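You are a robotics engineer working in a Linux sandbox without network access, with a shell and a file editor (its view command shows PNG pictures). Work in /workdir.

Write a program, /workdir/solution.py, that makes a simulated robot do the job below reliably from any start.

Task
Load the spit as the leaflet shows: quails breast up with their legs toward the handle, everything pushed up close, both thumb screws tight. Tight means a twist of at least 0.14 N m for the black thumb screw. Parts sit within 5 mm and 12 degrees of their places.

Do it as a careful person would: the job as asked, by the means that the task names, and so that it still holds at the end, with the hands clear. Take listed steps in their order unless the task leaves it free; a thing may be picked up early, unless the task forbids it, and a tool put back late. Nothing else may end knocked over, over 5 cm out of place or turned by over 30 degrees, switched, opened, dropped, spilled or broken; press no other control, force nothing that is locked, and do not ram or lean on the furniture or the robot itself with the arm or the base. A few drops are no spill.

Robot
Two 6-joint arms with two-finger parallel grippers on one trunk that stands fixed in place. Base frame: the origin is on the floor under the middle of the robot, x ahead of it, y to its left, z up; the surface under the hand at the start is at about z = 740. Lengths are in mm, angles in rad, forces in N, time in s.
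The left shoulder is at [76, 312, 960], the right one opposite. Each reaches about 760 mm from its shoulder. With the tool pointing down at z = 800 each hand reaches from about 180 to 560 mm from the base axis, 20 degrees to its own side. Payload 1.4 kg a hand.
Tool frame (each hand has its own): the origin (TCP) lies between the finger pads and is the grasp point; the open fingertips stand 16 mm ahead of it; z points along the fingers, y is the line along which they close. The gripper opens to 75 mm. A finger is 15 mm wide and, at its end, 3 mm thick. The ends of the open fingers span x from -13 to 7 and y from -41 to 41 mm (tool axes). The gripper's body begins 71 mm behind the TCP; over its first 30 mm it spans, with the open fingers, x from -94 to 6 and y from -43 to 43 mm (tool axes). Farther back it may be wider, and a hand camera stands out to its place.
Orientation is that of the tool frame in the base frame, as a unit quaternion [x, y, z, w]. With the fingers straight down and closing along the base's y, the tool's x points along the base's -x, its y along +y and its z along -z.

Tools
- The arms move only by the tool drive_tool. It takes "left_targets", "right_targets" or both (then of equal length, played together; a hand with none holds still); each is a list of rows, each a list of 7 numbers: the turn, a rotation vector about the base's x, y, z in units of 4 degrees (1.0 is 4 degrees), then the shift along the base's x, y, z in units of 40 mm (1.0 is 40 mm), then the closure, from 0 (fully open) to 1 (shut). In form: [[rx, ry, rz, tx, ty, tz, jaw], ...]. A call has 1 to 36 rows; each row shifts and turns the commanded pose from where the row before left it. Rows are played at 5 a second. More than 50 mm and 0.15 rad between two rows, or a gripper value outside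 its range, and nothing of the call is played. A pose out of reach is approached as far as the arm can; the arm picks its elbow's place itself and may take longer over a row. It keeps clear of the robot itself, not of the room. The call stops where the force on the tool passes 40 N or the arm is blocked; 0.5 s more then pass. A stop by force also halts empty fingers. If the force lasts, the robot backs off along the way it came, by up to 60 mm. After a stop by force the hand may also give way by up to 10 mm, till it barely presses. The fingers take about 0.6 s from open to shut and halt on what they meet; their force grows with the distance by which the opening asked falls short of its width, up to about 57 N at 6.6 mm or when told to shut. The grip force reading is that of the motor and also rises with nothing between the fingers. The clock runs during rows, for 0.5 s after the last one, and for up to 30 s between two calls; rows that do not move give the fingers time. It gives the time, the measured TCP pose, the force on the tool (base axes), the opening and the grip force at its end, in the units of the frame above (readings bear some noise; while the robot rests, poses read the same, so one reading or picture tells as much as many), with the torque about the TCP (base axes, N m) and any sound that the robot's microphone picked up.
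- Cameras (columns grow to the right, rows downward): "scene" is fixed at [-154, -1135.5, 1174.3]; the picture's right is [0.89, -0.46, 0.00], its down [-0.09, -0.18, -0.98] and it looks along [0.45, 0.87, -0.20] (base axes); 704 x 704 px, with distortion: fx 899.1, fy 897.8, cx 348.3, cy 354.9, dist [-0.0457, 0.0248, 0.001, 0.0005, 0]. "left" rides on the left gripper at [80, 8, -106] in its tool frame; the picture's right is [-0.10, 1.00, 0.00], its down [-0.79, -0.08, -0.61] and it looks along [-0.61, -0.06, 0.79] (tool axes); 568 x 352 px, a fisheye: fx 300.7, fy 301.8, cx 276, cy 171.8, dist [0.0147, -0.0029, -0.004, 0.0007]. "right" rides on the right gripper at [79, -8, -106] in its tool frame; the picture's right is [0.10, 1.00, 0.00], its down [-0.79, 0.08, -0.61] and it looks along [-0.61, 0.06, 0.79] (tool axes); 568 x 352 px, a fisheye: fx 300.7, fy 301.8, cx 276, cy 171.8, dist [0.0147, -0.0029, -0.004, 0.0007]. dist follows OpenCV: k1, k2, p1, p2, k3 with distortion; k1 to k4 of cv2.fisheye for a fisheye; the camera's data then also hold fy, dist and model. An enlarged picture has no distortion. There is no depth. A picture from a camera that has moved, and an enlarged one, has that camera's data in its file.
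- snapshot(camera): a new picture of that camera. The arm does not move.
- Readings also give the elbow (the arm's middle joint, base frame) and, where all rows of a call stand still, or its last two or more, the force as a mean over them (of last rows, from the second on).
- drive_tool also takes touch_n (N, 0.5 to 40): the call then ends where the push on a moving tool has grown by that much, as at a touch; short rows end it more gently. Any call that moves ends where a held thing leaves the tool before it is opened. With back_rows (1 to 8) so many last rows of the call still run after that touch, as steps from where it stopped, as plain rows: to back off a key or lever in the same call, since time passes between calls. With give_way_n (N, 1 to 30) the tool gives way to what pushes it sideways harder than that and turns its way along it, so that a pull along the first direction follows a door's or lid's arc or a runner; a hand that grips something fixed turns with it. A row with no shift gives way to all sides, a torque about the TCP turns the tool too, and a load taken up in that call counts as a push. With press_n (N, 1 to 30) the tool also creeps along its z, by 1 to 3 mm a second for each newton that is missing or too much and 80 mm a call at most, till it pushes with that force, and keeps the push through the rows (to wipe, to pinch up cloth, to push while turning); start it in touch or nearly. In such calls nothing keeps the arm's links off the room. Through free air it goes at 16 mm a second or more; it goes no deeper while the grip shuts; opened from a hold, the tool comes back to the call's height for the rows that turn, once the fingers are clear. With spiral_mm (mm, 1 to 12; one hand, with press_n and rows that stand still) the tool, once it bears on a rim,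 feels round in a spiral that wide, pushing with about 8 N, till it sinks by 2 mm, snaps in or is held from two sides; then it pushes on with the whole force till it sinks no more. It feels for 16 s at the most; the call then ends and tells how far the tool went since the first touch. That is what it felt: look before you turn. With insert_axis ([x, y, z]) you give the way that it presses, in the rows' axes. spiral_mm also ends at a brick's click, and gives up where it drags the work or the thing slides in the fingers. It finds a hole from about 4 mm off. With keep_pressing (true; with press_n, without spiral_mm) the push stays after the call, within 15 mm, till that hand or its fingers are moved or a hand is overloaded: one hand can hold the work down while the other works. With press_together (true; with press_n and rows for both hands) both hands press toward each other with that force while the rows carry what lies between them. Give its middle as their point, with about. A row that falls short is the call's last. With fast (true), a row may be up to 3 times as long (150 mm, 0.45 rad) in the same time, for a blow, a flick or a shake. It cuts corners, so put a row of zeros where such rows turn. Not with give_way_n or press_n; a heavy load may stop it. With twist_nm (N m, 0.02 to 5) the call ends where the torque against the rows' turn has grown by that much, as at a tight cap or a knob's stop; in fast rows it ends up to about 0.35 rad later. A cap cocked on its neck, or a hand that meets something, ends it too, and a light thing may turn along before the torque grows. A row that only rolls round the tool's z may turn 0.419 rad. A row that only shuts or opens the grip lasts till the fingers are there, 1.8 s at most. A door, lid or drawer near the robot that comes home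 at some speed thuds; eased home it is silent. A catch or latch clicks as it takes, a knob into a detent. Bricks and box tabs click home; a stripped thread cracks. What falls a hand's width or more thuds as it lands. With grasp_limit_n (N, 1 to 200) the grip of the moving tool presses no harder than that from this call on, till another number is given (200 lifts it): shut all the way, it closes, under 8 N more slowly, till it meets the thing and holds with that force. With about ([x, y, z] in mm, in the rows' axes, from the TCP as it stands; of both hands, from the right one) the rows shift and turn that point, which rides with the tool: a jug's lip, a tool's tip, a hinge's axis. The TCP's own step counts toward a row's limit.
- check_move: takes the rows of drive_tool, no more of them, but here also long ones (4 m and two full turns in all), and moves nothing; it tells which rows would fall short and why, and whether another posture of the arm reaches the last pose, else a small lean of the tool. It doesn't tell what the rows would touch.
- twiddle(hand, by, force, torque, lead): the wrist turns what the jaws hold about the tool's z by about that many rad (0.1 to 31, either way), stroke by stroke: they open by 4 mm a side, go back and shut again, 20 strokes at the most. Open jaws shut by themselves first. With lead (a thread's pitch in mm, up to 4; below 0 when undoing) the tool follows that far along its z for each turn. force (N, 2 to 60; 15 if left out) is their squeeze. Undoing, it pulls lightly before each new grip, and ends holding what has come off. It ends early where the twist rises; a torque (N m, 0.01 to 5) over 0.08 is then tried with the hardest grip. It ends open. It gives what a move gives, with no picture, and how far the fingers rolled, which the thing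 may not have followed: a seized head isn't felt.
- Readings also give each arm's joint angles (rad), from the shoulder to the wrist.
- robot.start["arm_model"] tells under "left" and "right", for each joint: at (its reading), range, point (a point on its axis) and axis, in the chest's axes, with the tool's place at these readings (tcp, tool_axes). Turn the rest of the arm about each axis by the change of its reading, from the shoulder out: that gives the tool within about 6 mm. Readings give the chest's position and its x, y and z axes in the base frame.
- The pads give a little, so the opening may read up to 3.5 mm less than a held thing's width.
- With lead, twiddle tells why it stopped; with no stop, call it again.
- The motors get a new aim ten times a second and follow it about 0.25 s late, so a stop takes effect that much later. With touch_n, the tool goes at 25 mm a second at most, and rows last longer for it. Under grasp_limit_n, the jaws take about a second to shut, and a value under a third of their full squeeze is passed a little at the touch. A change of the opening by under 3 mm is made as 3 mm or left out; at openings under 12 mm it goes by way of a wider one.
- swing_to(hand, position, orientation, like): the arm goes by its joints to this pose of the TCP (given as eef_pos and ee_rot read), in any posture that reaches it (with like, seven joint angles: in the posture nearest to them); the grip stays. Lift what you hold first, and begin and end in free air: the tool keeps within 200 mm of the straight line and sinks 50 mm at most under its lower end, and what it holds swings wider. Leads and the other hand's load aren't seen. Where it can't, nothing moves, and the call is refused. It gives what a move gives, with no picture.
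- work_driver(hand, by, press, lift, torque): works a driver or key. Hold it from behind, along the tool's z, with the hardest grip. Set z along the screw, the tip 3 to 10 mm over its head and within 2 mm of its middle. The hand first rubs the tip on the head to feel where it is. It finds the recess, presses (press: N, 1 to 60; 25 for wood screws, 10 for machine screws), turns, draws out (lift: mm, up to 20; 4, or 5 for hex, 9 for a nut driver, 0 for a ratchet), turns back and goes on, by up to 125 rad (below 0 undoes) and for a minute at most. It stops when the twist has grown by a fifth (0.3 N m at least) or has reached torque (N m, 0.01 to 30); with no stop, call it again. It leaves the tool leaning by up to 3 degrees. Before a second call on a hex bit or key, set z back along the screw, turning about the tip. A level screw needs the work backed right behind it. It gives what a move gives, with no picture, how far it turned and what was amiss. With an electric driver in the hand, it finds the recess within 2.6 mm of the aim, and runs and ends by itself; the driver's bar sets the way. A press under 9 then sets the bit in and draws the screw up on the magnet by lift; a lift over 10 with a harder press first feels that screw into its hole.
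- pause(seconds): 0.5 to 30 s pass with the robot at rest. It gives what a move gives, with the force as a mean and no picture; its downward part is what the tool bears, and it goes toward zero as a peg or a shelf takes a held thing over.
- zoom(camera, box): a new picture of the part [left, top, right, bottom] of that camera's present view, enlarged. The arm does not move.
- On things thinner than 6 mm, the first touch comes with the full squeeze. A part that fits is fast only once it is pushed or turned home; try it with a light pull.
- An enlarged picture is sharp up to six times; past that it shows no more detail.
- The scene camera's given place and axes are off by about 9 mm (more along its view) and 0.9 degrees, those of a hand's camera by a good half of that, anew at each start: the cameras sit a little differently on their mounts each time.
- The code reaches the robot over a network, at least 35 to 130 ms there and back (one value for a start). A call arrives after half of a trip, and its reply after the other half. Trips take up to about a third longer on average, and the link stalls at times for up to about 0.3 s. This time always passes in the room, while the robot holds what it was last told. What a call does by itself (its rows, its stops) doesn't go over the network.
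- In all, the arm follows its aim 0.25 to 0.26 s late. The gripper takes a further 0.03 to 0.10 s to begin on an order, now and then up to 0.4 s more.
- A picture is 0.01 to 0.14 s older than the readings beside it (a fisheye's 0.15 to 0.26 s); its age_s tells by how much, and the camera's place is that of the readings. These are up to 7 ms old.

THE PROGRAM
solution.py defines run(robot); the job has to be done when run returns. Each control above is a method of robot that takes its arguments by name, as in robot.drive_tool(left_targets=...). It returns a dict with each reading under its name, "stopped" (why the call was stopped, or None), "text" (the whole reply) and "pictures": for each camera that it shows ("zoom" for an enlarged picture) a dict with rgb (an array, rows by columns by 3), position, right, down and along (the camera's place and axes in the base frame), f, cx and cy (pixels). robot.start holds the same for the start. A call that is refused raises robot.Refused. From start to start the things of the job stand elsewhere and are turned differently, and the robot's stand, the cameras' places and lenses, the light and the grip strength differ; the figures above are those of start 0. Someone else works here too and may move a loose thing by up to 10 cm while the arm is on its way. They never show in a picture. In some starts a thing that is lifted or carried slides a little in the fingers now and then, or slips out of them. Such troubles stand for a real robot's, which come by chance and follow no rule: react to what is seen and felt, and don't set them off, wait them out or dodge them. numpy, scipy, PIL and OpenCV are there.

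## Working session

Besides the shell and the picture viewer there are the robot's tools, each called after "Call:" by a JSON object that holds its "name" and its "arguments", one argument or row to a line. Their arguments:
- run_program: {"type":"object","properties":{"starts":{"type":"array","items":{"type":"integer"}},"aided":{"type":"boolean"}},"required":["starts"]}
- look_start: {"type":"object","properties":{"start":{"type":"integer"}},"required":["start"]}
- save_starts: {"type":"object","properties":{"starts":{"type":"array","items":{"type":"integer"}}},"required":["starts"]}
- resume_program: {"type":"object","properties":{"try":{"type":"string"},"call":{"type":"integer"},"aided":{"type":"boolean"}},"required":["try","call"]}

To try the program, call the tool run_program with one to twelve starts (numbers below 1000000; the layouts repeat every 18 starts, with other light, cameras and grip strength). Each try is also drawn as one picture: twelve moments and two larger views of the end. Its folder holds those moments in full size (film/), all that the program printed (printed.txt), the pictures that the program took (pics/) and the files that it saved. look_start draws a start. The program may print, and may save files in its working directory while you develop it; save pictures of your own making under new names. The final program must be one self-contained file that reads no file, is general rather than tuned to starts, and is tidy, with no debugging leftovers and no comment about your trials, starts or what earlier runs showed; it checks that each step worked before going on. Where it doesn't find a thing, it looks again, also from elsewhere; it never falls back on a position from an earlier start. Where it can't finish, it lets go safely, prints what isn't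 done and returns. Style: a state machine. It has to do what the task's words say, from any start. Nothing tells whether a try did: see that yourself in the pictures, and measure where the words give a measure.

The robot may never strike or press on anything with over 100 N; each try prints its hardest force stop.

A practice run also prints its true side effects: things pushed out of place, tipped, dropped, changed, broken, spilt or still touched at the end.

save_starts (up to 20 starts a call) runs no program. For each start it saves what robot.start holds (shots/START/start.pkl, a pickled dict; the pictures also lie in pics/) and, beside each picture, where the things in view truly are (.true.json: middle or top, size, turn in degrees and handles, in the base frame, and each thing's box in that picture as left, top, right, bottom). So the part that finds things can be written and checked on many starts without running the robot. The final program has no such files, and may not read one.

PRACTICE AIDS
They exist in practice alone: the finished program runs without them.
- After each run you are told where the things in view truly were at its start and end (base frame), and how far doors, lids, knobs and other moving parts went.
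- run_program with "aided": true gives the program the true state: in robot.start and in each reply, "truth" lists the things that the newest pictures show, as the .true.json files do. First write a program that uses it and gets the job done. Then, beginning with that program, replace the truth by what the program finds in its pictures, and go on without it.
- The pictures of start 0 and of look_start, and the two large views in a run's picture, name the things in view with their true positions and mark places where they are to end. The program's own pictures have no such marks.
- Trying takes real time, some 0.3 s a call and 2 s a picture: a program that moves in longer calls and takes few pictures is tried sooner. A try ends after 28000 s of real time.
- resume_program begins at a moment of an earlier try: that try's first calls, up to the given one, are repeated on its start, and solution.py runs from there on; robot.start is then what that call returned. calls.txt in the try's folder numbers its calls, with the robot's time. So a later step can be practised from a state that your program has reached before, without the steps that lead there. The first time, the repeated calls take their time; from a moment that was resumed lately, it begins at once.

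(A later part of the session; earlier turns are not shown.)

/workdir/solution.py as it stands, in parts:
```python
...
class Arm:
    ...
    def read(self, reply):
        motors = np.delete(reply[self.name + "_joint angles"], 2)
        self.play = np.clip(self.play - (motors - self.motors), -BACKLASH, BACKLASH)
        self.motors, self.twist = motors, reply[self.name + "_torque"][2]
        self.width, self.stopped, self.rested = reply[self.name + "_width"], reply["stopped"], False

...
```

```bash
cd /workdir && python - <<'E'
import cv2,numpy as np
ims=[]
for s in range(134,144):
    f=cv2.imread(f'runs/059_start{s}/film.png'); h,w=f.shape[:2]
    y=int(h*750/1250); t=f[y:,:w//2]; H,W=t.shape[:2]; t=t[int(.05*H):int(.8*H),int(.25*W):int(.8*W)]
    t=cv2.resize(t,(480,425),interpolation=cv2.INTER_CUBIC); ims.append(t)
import glob
ims=[]
for s in range(134,144):
    f=cv2.imread(sorted(glob.glob(f'runs/059_start{s}/film/*'))[-1]); H,W=f.shape[:2]
    if s==134: print(f.shape,sorted(glob.glob(f'runs/059_start{s}/film/*'))[-3:])
    t=f[int(.25*H):int(.7*H),int(.2*W):int(.8*W)]; t=cv2.resize(t,(640,480),interpolation=cv2.INTER_CUBIC); cv2.putText(t,str(s),(5,25),0,.8,(0,0,255),2); ims.append(t)
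ims+=[ims[0]*0]*2
cv2.imwrite('v/end.png',np.vstack([np.hstack(ims[i:i+3]) for i in range(0,12,3)]))
E
cmp solution.py runs/059_start134/solution.py && echo same; grep -n "#" solution.py | grep -v "^[0-9]*:# ---" | cut -c1-170; grep -n "print(" solution.py; head -22 solution.py
```

```text
(400, 640, 3) ['runs/059_start134/film/09_2795s.png', 'runs/059_start134/film/10_3097s.png', 'runs/059_start134/film/11_3433s.png']
same
16:# Geometry helpers (mm, rad; poses are 4 x 4 matrices)
99:# Arm kinematics (side: +1 left, -1 right)
105:BORNE = np.array([1.2, 1.0, 0.45, 0.95]) * (np.arange(4) >= np.array([[4], [0], [1], [2], [3], [4]]))  # kg on each joint
173:# Cameras
252:# Arms: soft joints with friction and backlash, driven through Cartesian rows
254:FRICTION = np.array([[7.2, 8.2, 8.6, 20.2, 16.3, 15.3], [0, 2.4, 1.9, 3.6, 7.5, 0]]) * 1e-3  # rad, and rad for each N m
333:    # -- readings
387:    # -- rows
444:    # -- paths
462:    # -- moves
568:# Self-calibration: bundle adjustment of the hand cameras' pictures
721:# Shapes: stacks of convex slices, used for seeing things and for keeping clear of them
841:# Parts: x runs along the hole (for a screw: toward its tip) and z is up.
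853:    [(-35.6, 14.5, 4.4, 7.2), (-23, 7.6, 0.8, 17.4), (0.1, 4.5, -2, 15.8), (27, 1.1, -6.8, 12.2)],           # flank
854:    [(-36, 9.9, 18.5, 9.2), (-24.4, 7.5, 19.9, 12.3), (-16.1, 8.7, 20.1, 11), (-8.6, 9.5, 19.3, 9.6)],       # breast
855:    [(-33.1, 11.6, 12.4, 9.1), (-14, 10.1, 11, 11.1)],                                                       # side
856:    [(10, 2.9, 12, 10.9), (20.2, 2.7, 10, 7.7)],                                                             # belly
858:     (43.3, 7.5, 9.8, 4.4)],                                                                                 # leg
859:    [(5.8, 11.4, -7.4, 14.2), (16.2, 10.3, -4.2, 14.3)],                                                     # thigh
860:    [(26.9, 10.5, 0.6, 5.6), (37.5, 6.6, 2.6, 4.6)],                                                         # hip
861:    [(-21.9, 23.5, -3.4, 3.2), (-13.6, 24.9, -5.3, 3.9), (-25.1, 24.2, -9.7, 2.7), (-39.6, 21.7, -15.4, 3)],  # wing
862:    [(-33.3, 11.5, -5.7, 5.1), (-38.8, 7.1, -5.8, 2.7)],                                                     # shoulder
863:    [(-42.9, 5.4, -11.5, 3.8), (-42.9, 0.9, -12.9, 4.5)],                                                    # neck
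864:    [(30.1, 0, -7.7, 9), (40.3, 0, -10.1, 4.5)]])                                                            # tail
866:# Furniture. The stand's origin is the middle of its collar's face; x runs along the rod.
881:# The robot: its base in the base frame, its hand in the tool frame.
890:# Fitting shapes to the edges in pictures
1028:# The room as far as it is known, and moves that keep clear of it
1224:# The parts and the ways to hold them
1506:# Choosing grips
1724:# Handling parts
1782:        sight = np.mean([unit(T[:3, 3] - view.eye) for view in views], 0)  # A false height comes of a false distance.
1805:        other = np.cross(level, sight) * [2.2, 2.2, 1]  # The part's height is known better than its place.
1886:        nearer = 0.03 * soft * (view.eye - T[:3, 3])  # From close by a quail looks a little smaller than its model.
1915:# Finding things: a map of the table made from many wide views
2198:# Working along the rod (s: mm from the collar)
2207:TIPPED, WEDGED = 0.2, 0.49  # Off the rod's middle a quail rolls until its slot wedges on the rod.
2303:            T = shifted(T, inward * (inward @ difference(arm.held_pose, T)[3:]))  # One view tells little of depth,
2304:            sag, slant = 0.8 * QUAIL_SAG * (abs(self.roll(T)) < TIPPED), inward @ T[:3, 2]  # but the rod is in the slot.
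2377:        if step.name in ("bearing", "handle"):  # Its square bore may lie the other way.
2568:# The thumb screws
2572:TWIST, WRIST_FRICTION = 0.19, 0.045  # N m; 0.14 count as tight
2591:        costs = np.maximum(low, high) + 2 * (arm.side * AZIMUTHS + 0.55) ** 2  # Each hand keeps to its own side.
2627:        creep = 1.2 * unit((fork.place - shoulder(arm.side)) * [1, 1, 0])  # A hand that presses down creeps outward.
2724:# The job as a state machine: each state is a method that returns the next state
2897:    # -- states
1942:        self.open = self.footprint([self.border[:, 0]], 12)
1950:    def footprint(self, outlines, grow=0.0, corner=CORNER, size=SIZE, filled=True):
1965:            self.open *= 1 - self.footprint([apply(thing.T, [(-210, 0, 0), (210, 0, 0), (290, 400, 0), (-290, 400, 0)])], 10)
1967:            self.edges *= 1 - self.footprint([apply(thing.T, thing.shape.pieces[0])], 9, filled=False)
1969:            self.open *= 1 - self.footprint([apply(thing.T, piece) for piece in thing.shape.pieces], 8)
1977:            inner, outer = (self.footprint([piece @ turn(yaw * EZ).T for piece in pieces], grow, *window) for grow in (0, 12))
2890:                print("Trouble in state %s: %s" % (state, trouble))
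2894:            print("Giving up:", reason)
3097:        print("Not done:", ", ".join(left) or "drawing the hands back")
"""Loads a quail spit with a two-armed robot, as the leaflet shows."""
import collections
import contextlib
import copy
import functools
import heapq
import itertools

import cv2
import numpy as np
from scipy.linalg import block_diag
from scipy.sparse.csgraph import dijkstra
from scipy.spatial.transform import Rotation

# ---------------------------------------------------------------------------
# Geometry helpers (mm, rad; poses are 4 x 4 matrices)
# ---------------------------------------------------------------------------
EX, EY, EZ = np.eye(3)
deg = np.radians


def turn(vector):
```

View /workdir/v/end.png

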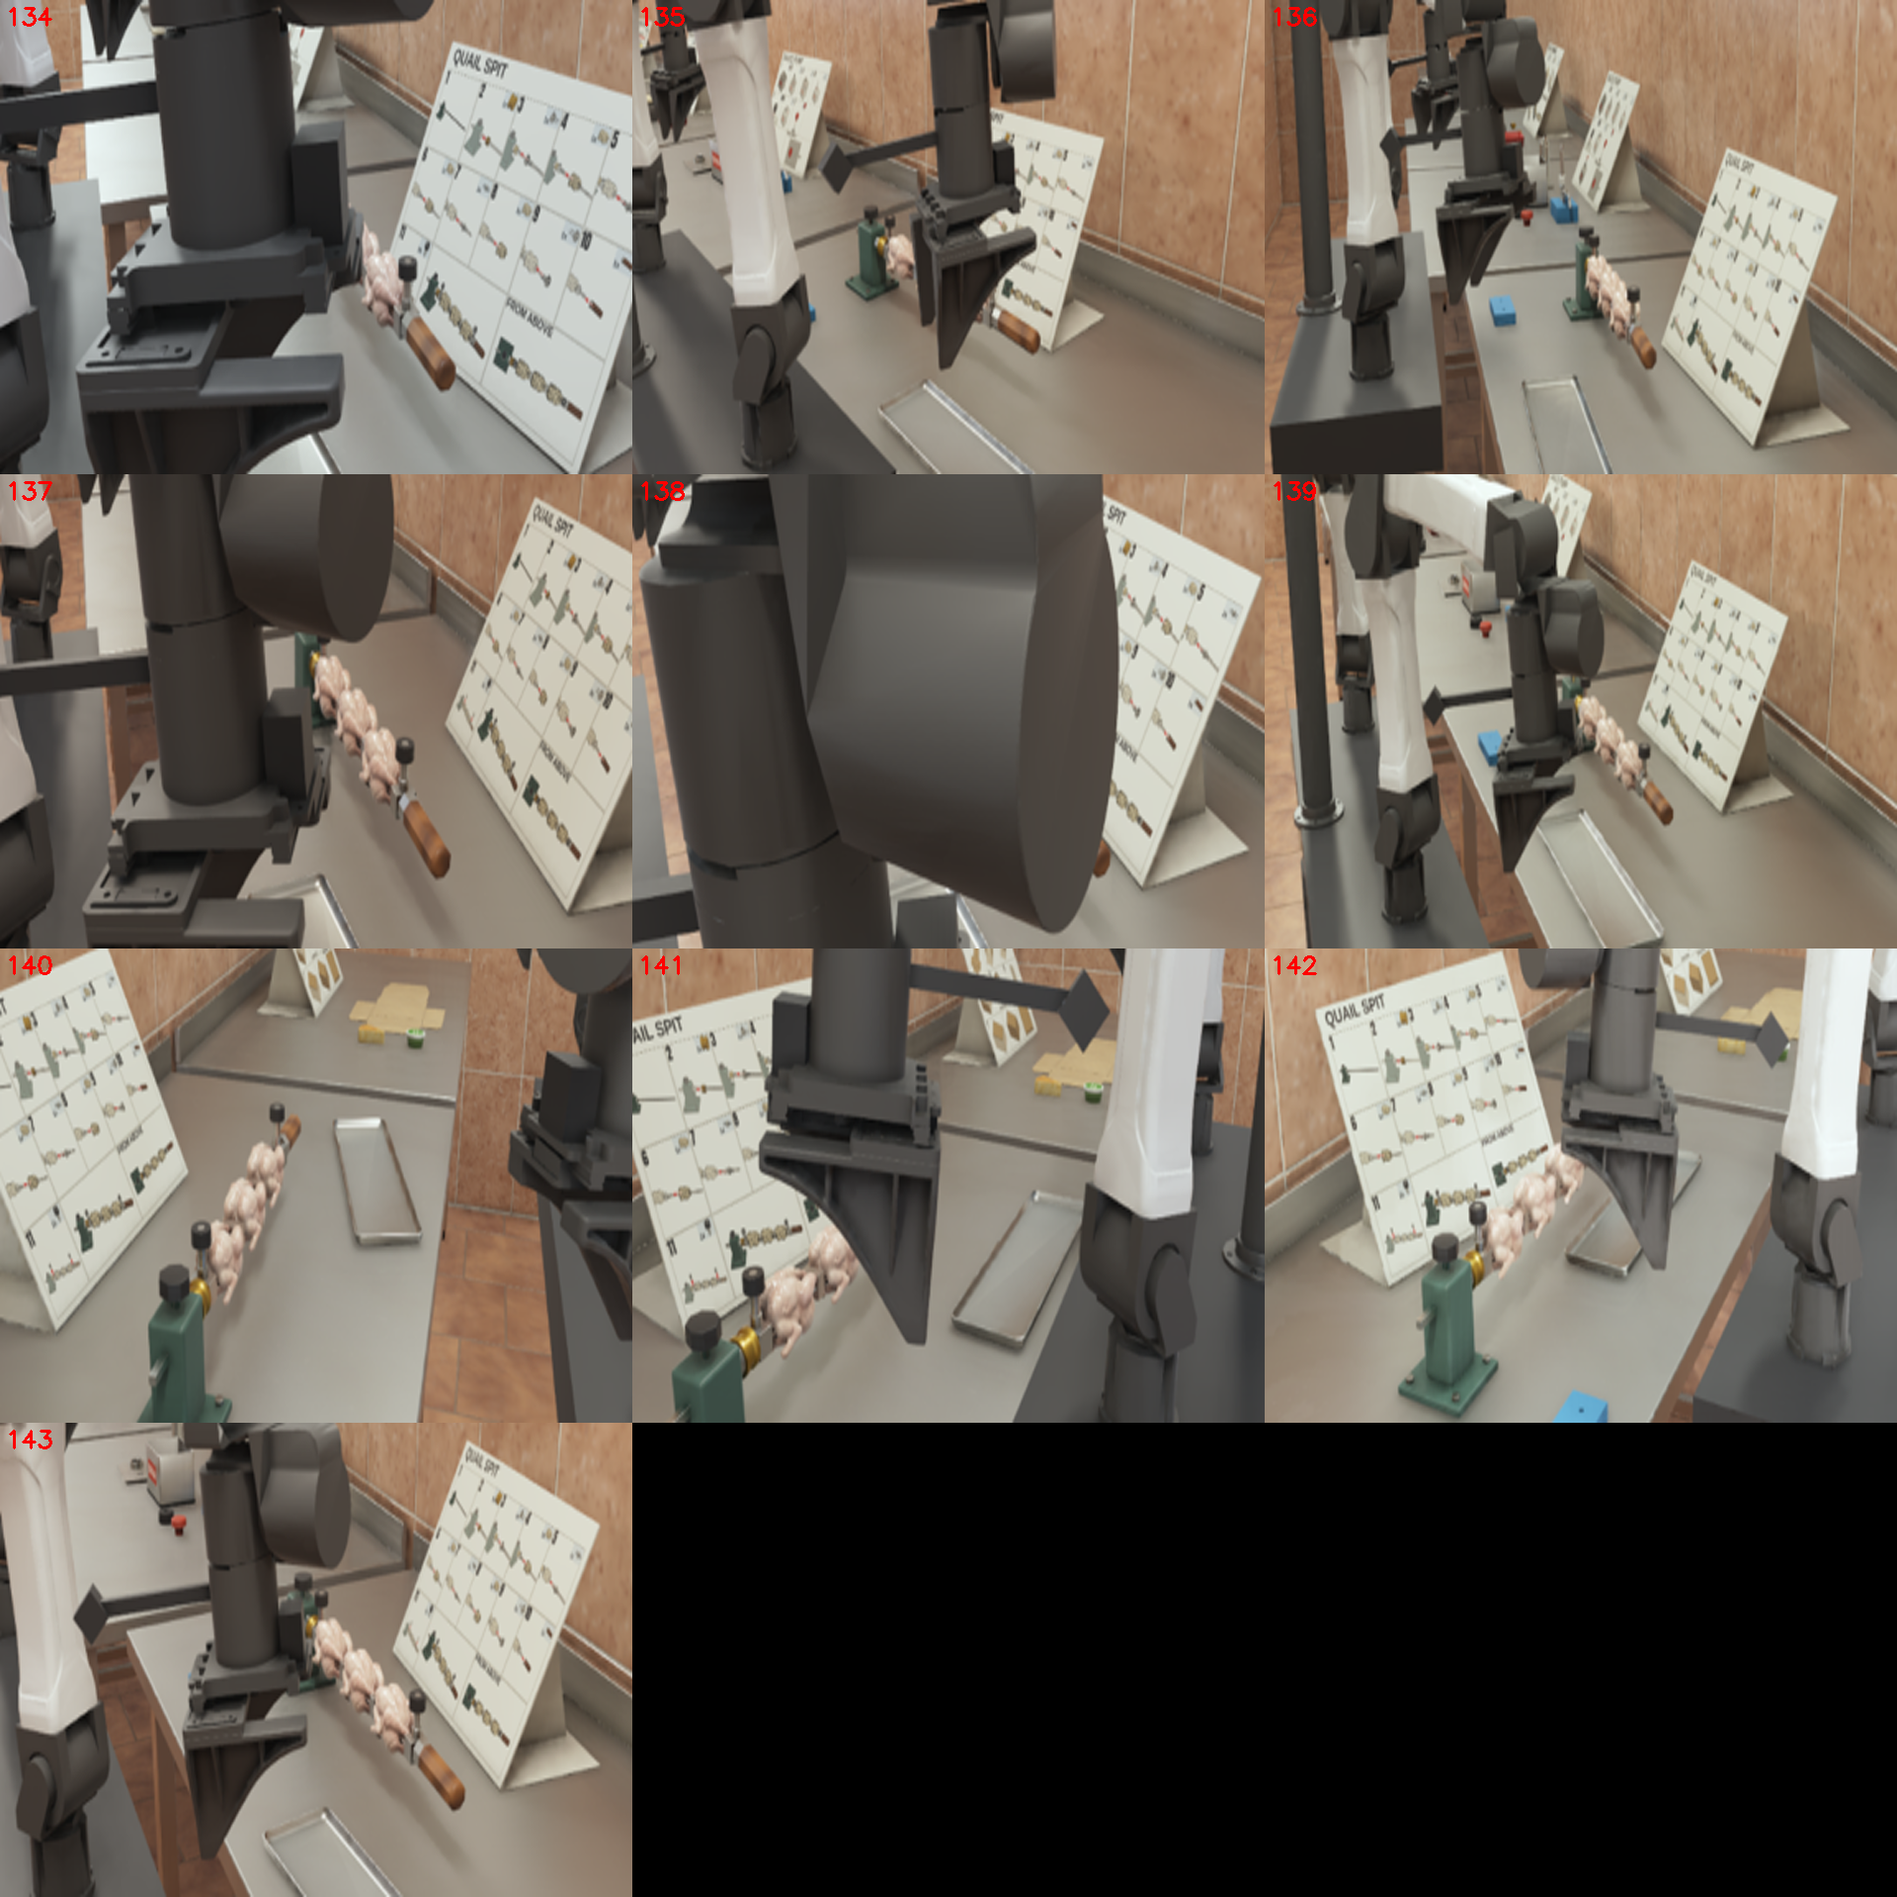

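View /workdir/runs/059_start142/film.png

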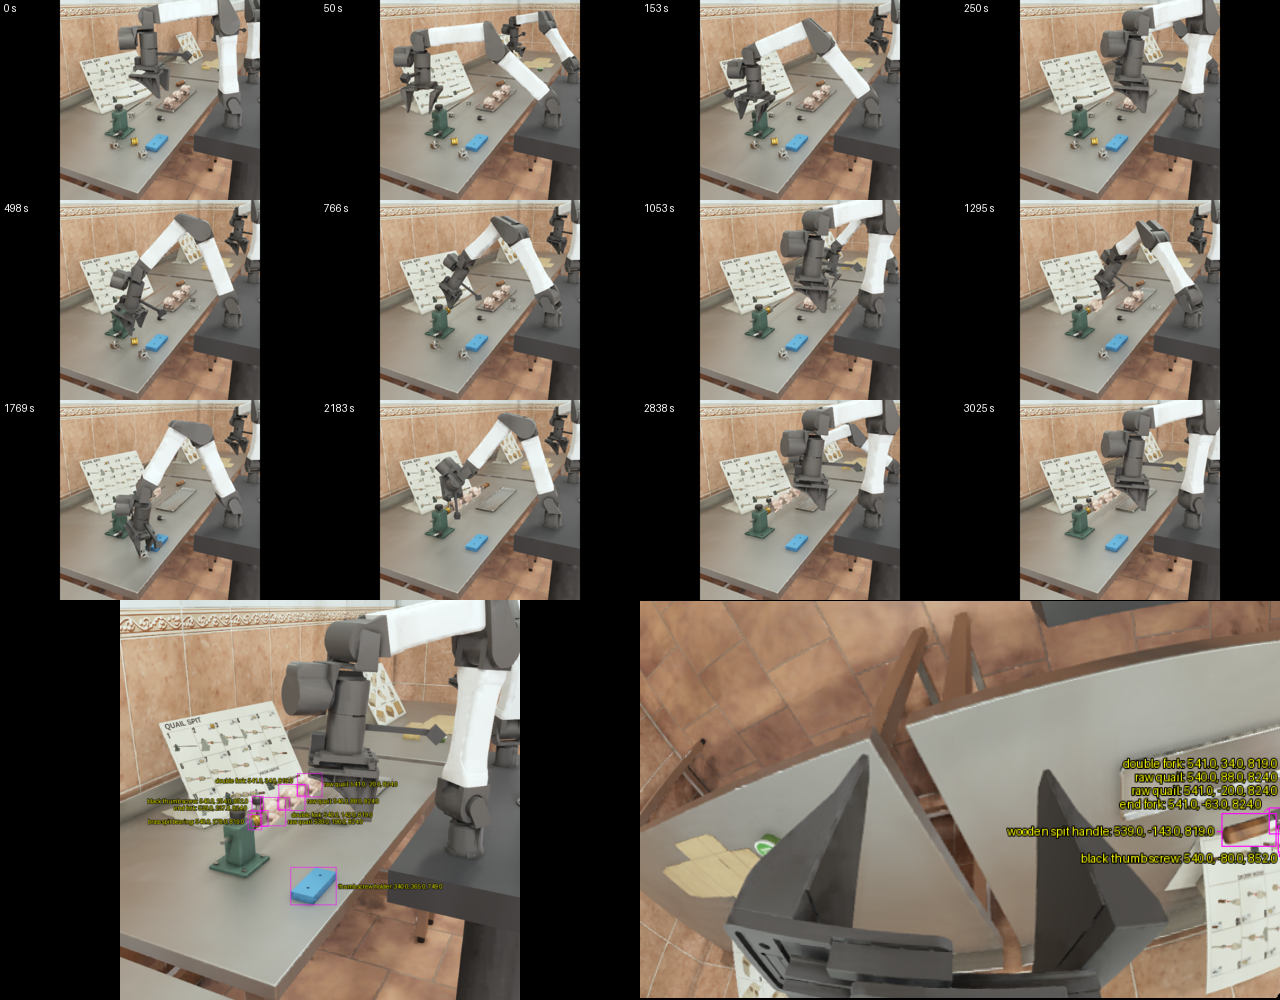

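```bash
cd /workdir && ls -la --time-style=full-iso . | head -60 && md5sum solution.py && find . -name 'solution*.py' -newer /etc/hostname | head -20 | xargs -r md5sum; python3 -c "import ast;ast.parse(open('solution.py').read());print('parses')"; wc -l solution.py; grep -nE "open\(|np\.load|pickle|imread|imwrite|truth|\.save\(" solution.py | head; grep -nE "^(import|from) " solution.py
```

```text
total 105204
drwxr-xr-x  12 agent agent      4096 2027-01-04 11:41:08.361379345 +0000 .
drwxr-xr-x  22 root  root       4096 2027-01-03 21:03:30.576977171 +0000 ..
-rwxr-xr-x   1 agent agent       148 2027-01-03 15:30:08.872721162 +0000 L
-rwxr-xr-x   1 agent agent       401 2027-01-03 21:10:38.612957204 +0000 LG
-rwxr-xr-x   1 agent agent       314 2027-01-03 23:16:27.865313640 +0000 S
-rwxr-xr-x   1 agent agent       525 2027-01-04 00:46:43.065542044 +0000 TQ
drwxr-xr-x   2 agent agent      4096 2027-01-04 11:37:52.803447871 +0000 __pycache__
-rwxr-xr-x   1 agent agent       213 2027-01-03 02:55:42.403438247 +0000 build.sh
-rw-r--r--   1 agent agent      3261 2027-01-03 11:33:20.325359252 +0000 dev.py
-rw-r--r--   1 agent agent       666 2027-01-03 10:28:28.601534025 +0000 e.py
-rw-r--r--   1 agent agent      5051 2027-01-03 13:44:03.005007046 +0000 ed1.py
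-rw-r--r--   1 agent agent     12944 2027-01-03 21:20:19.341990723 +0000 ed10.py
-rw-r--r--   1 agent agent       887 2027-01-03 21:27:00.730023738 +0000 ed11.py
-rw-r--r--   1 agent agent       312 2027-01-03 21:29:35.692908696 +0000 ed12.py
-rw-r--r--   1 agent agent      1809 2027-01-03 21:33:02.265492469 +0000 ed13.py
-rw-r--r--   1 agent agent     19896 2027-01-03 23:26:41.510711849 +0000 ed14.py
-rw-r--r--   1 agent agent      4325 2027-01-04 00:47:01.509199868 +0000 ed15.py
-rw-r--r--   1 agent agent      5964 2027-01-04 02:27:27.730545785 +0000 ed16.py
-rw-r--r--   1 agent agent      1007 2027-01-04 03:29:41.193954469 +0000 ed17.py
-rw-r--r--   1 agent agent      1394 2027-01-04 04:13:43.113537311 +0000 ed18.py
-rw-r--r--   1 agent agent       244 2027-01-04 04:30:48.978109170 +0000 ed19.py
-rw-r--r--   1 agent agent     27042 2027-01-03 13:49:32.724308921 +0000 ed2.py
-rw-r--r--   1 agent agent       363 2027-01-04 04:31:25.037646007 +0000 ed20.py
-rw-r--r--   1 agent agent      2179 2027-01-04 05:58:18.158330572 +0000 ed21.py
-rw-r--r--   1 agent agent       857 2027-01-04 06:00:36.794468210 +0000 ed22.py
-rw-r--r--   1 agent agent      2084 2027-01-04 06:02:12.845940871 +0000 ed23.py
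-rw-r--r--   1 agent agent       350 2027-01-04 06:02:26.574341049 +0000 ed24.py
-rw-r--r--   1 agent agent       996 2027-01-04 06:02:49.759038553 +0000 ed25.py
-rw-r--r--   1 agent agent      1332 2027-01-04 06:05:23.098664680 +0000 ed26.py
-rw-r--r--   1 agent agent       201 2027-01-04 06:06:31.222351368 +0000 ed27.py
-rw-r--r--   1 agent agent      3193 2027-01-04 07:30:20.390563490 +0000 ed28.py
-rw-r--r--   1 agent agent       168 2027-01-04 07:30:48.438564673 +0000 ed29.py
-rw-r--r--   1 agent agent      5989 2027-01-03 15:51:39.604663196 +0000 ed3.py
-rw-r--r--   1 agent agent      1585 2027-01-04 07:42:06.121004432 +0000 ed30.py
-rw-r--r--   1 agent agent      1084 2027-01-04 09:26:37.785021663 +0000 ed31.py
-rw-r--r--   1 agent agent       966 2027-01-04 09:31:10.522869289 +0000 ed32.py
-rw-r--r--   1 agent agent      5045 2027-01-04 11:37:40.965398043 +0000 ed33.py
-rw-r--r--   1 agent agent       976 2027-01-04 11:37:52.663602201 +0000 ed34.py
-rw-r--r--   1 agent agent      9119 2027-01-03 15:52:43.801632682 +0000 ed4.py
-rw-r--r--   1 agent agent     15727 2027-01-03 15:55:22.506694935 +0000 ed5.py
-rw-r--r--   1 agent agent      2716 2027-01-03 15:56:47.882436511 +0000 ed6.py
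-rw-r--r--   1 agent agent      2158 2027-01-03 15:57:44.280646819 +0000 ed7.py
-rw-r--r--   1 agent agent      1516 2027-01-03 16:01:09.999824218 +0000 ed8.py
-rw-r--r--   1 agent agent      9197 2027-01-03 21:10:17.140994319 +0000 ed9.py
-rw-r--r--   1 agent agent      5908 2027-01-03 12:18:04.686537765 +0000 exp10.py
-rw-r--r--   1 agent agent      1514 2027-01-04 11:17:31.721145425 +0000 exp11.py
-rw-r--r--   1 agent agent       816 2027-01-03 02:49:57.918769499 +0000 exp5.py
-rw-r--r--   1 agent agent      1133 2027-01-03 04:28:00.647181273 +0000 exp6.py
-rw-r--r--   1 agent agent      2070 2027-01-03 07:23:36.349868986 +0000 exp7.py
-rw-r--r--   1 agent agent       545 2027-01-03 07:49:33.897962217 +0000 exp8.py
-rw-r--r--   1 agent agent      1478 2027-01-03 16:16:55.011754648 +0000 exp9.py
-rw-r--r--   1 agent agent     10064 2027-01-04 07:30:20.420862116 +0000 exp_common.py
-rw-r--r--   1 agent agent      1943 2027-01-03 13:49:54.662270091 +0000 layouts.py
-rw-r--r--   1 agent agent       467 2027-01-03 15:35:29.024706784 +0000 lg.py
-rw-r--r--   1 agent agent    175360 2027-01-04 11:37:52.707189936 +0000 lib.py
-rw-r--r--   1 agent agent      2158 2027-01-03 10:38:38.117506652 +0000 lint.py
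-rw-r--r--   1 agent agent      1054 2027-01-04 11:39:25.759193861 +0000 m0.txt
-rw-r--r--   1 agent agent      1704 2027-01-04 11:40:10.475195747 +0000 m1.txt
-rw-r--r--   1 agent agent       777 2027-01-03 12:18:04.686756550 +0000 m2.py
95716a64083101a1dcbeb6b0daaa9385  solution.py
95716a64083101a1dcbeb6b0daaa9385  ./solution.py
4078e70737c20c2ce427b1af08614c7b  ./runs/057_start116/solution.py
d50df79e45ebcdde82e27c67fe3ce5e9  ./runs/055_start38/solution.py
a27575b5b55e522094699ef1bc4c9cfa  ./runs/056_start102/solution.py
7c56217c34341927320f47ae65b5eeb2  ./runs/054_start63/solution.py
03015620afbb661fa4a3a64a086283b2  ./runs/049_start13/solution.py
4a6282be8c1cf80d350328b542ba444e  ./runs/048_start12/solution.py
7c56217c34341927320f47ae65b5eeb2  ./runs/054_start41/solution.py
8a974cc6be04a3dd35d345e18a5d4e3f  ./runs/052_start28/solution.py
95716a64083101a1dcbeb6b0daaa9385  ./runs/059_start136/solution.py
a27575b5b55e522094699ef1bc4c9cfa  ./runs/056_start110/solution.py
03015620afbb661fa4a3a64a086283b2  ./runs/049_start8/solution.py
4a6282be8c1cf80d350328b542ba444e  ./runs/048_start11/solution.py
03015620afbb661fa4a3a64a086283b2  ./runs/049_start17/solution.py
4a6282be8c1cf80d350328b542ba444e  ./runs/048_start10/solution.py
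f230ae8adc983fd4f4fa368302277d9b  ./runs/050_start22/solution.py
7c56217c34341927320f47ae65b5eeb2  ./runs/054_start32/solution.py
95716a64083101a1dcbeb6b0daaa9385  ./runs/059_start143/solution.py
d50df79e45ebcdde82e27c67fe3ce5e9  ./runs/055_start54/solution.py
d50df79e45ebcdde82e27c67fe3ce5e9  ./runs/055_start50/solution.py
parses
3113 solution.py
1628:def takes_in_the_open(arms, thing):
2771:            later = takes_in_the_open(self.arms, thing)
3099:    def lower_and_open(self):
2:import collections
3:import contextlib
4:import copy
5:import functools
6:import heapq
7:import itertools
9:import cv2
10:import numpy as np
11:from scipy.linalg import block_diag
12:from scipy.sparse.csgraph import dijkstra
13:from scipy.spatial.transform import Rotation
```

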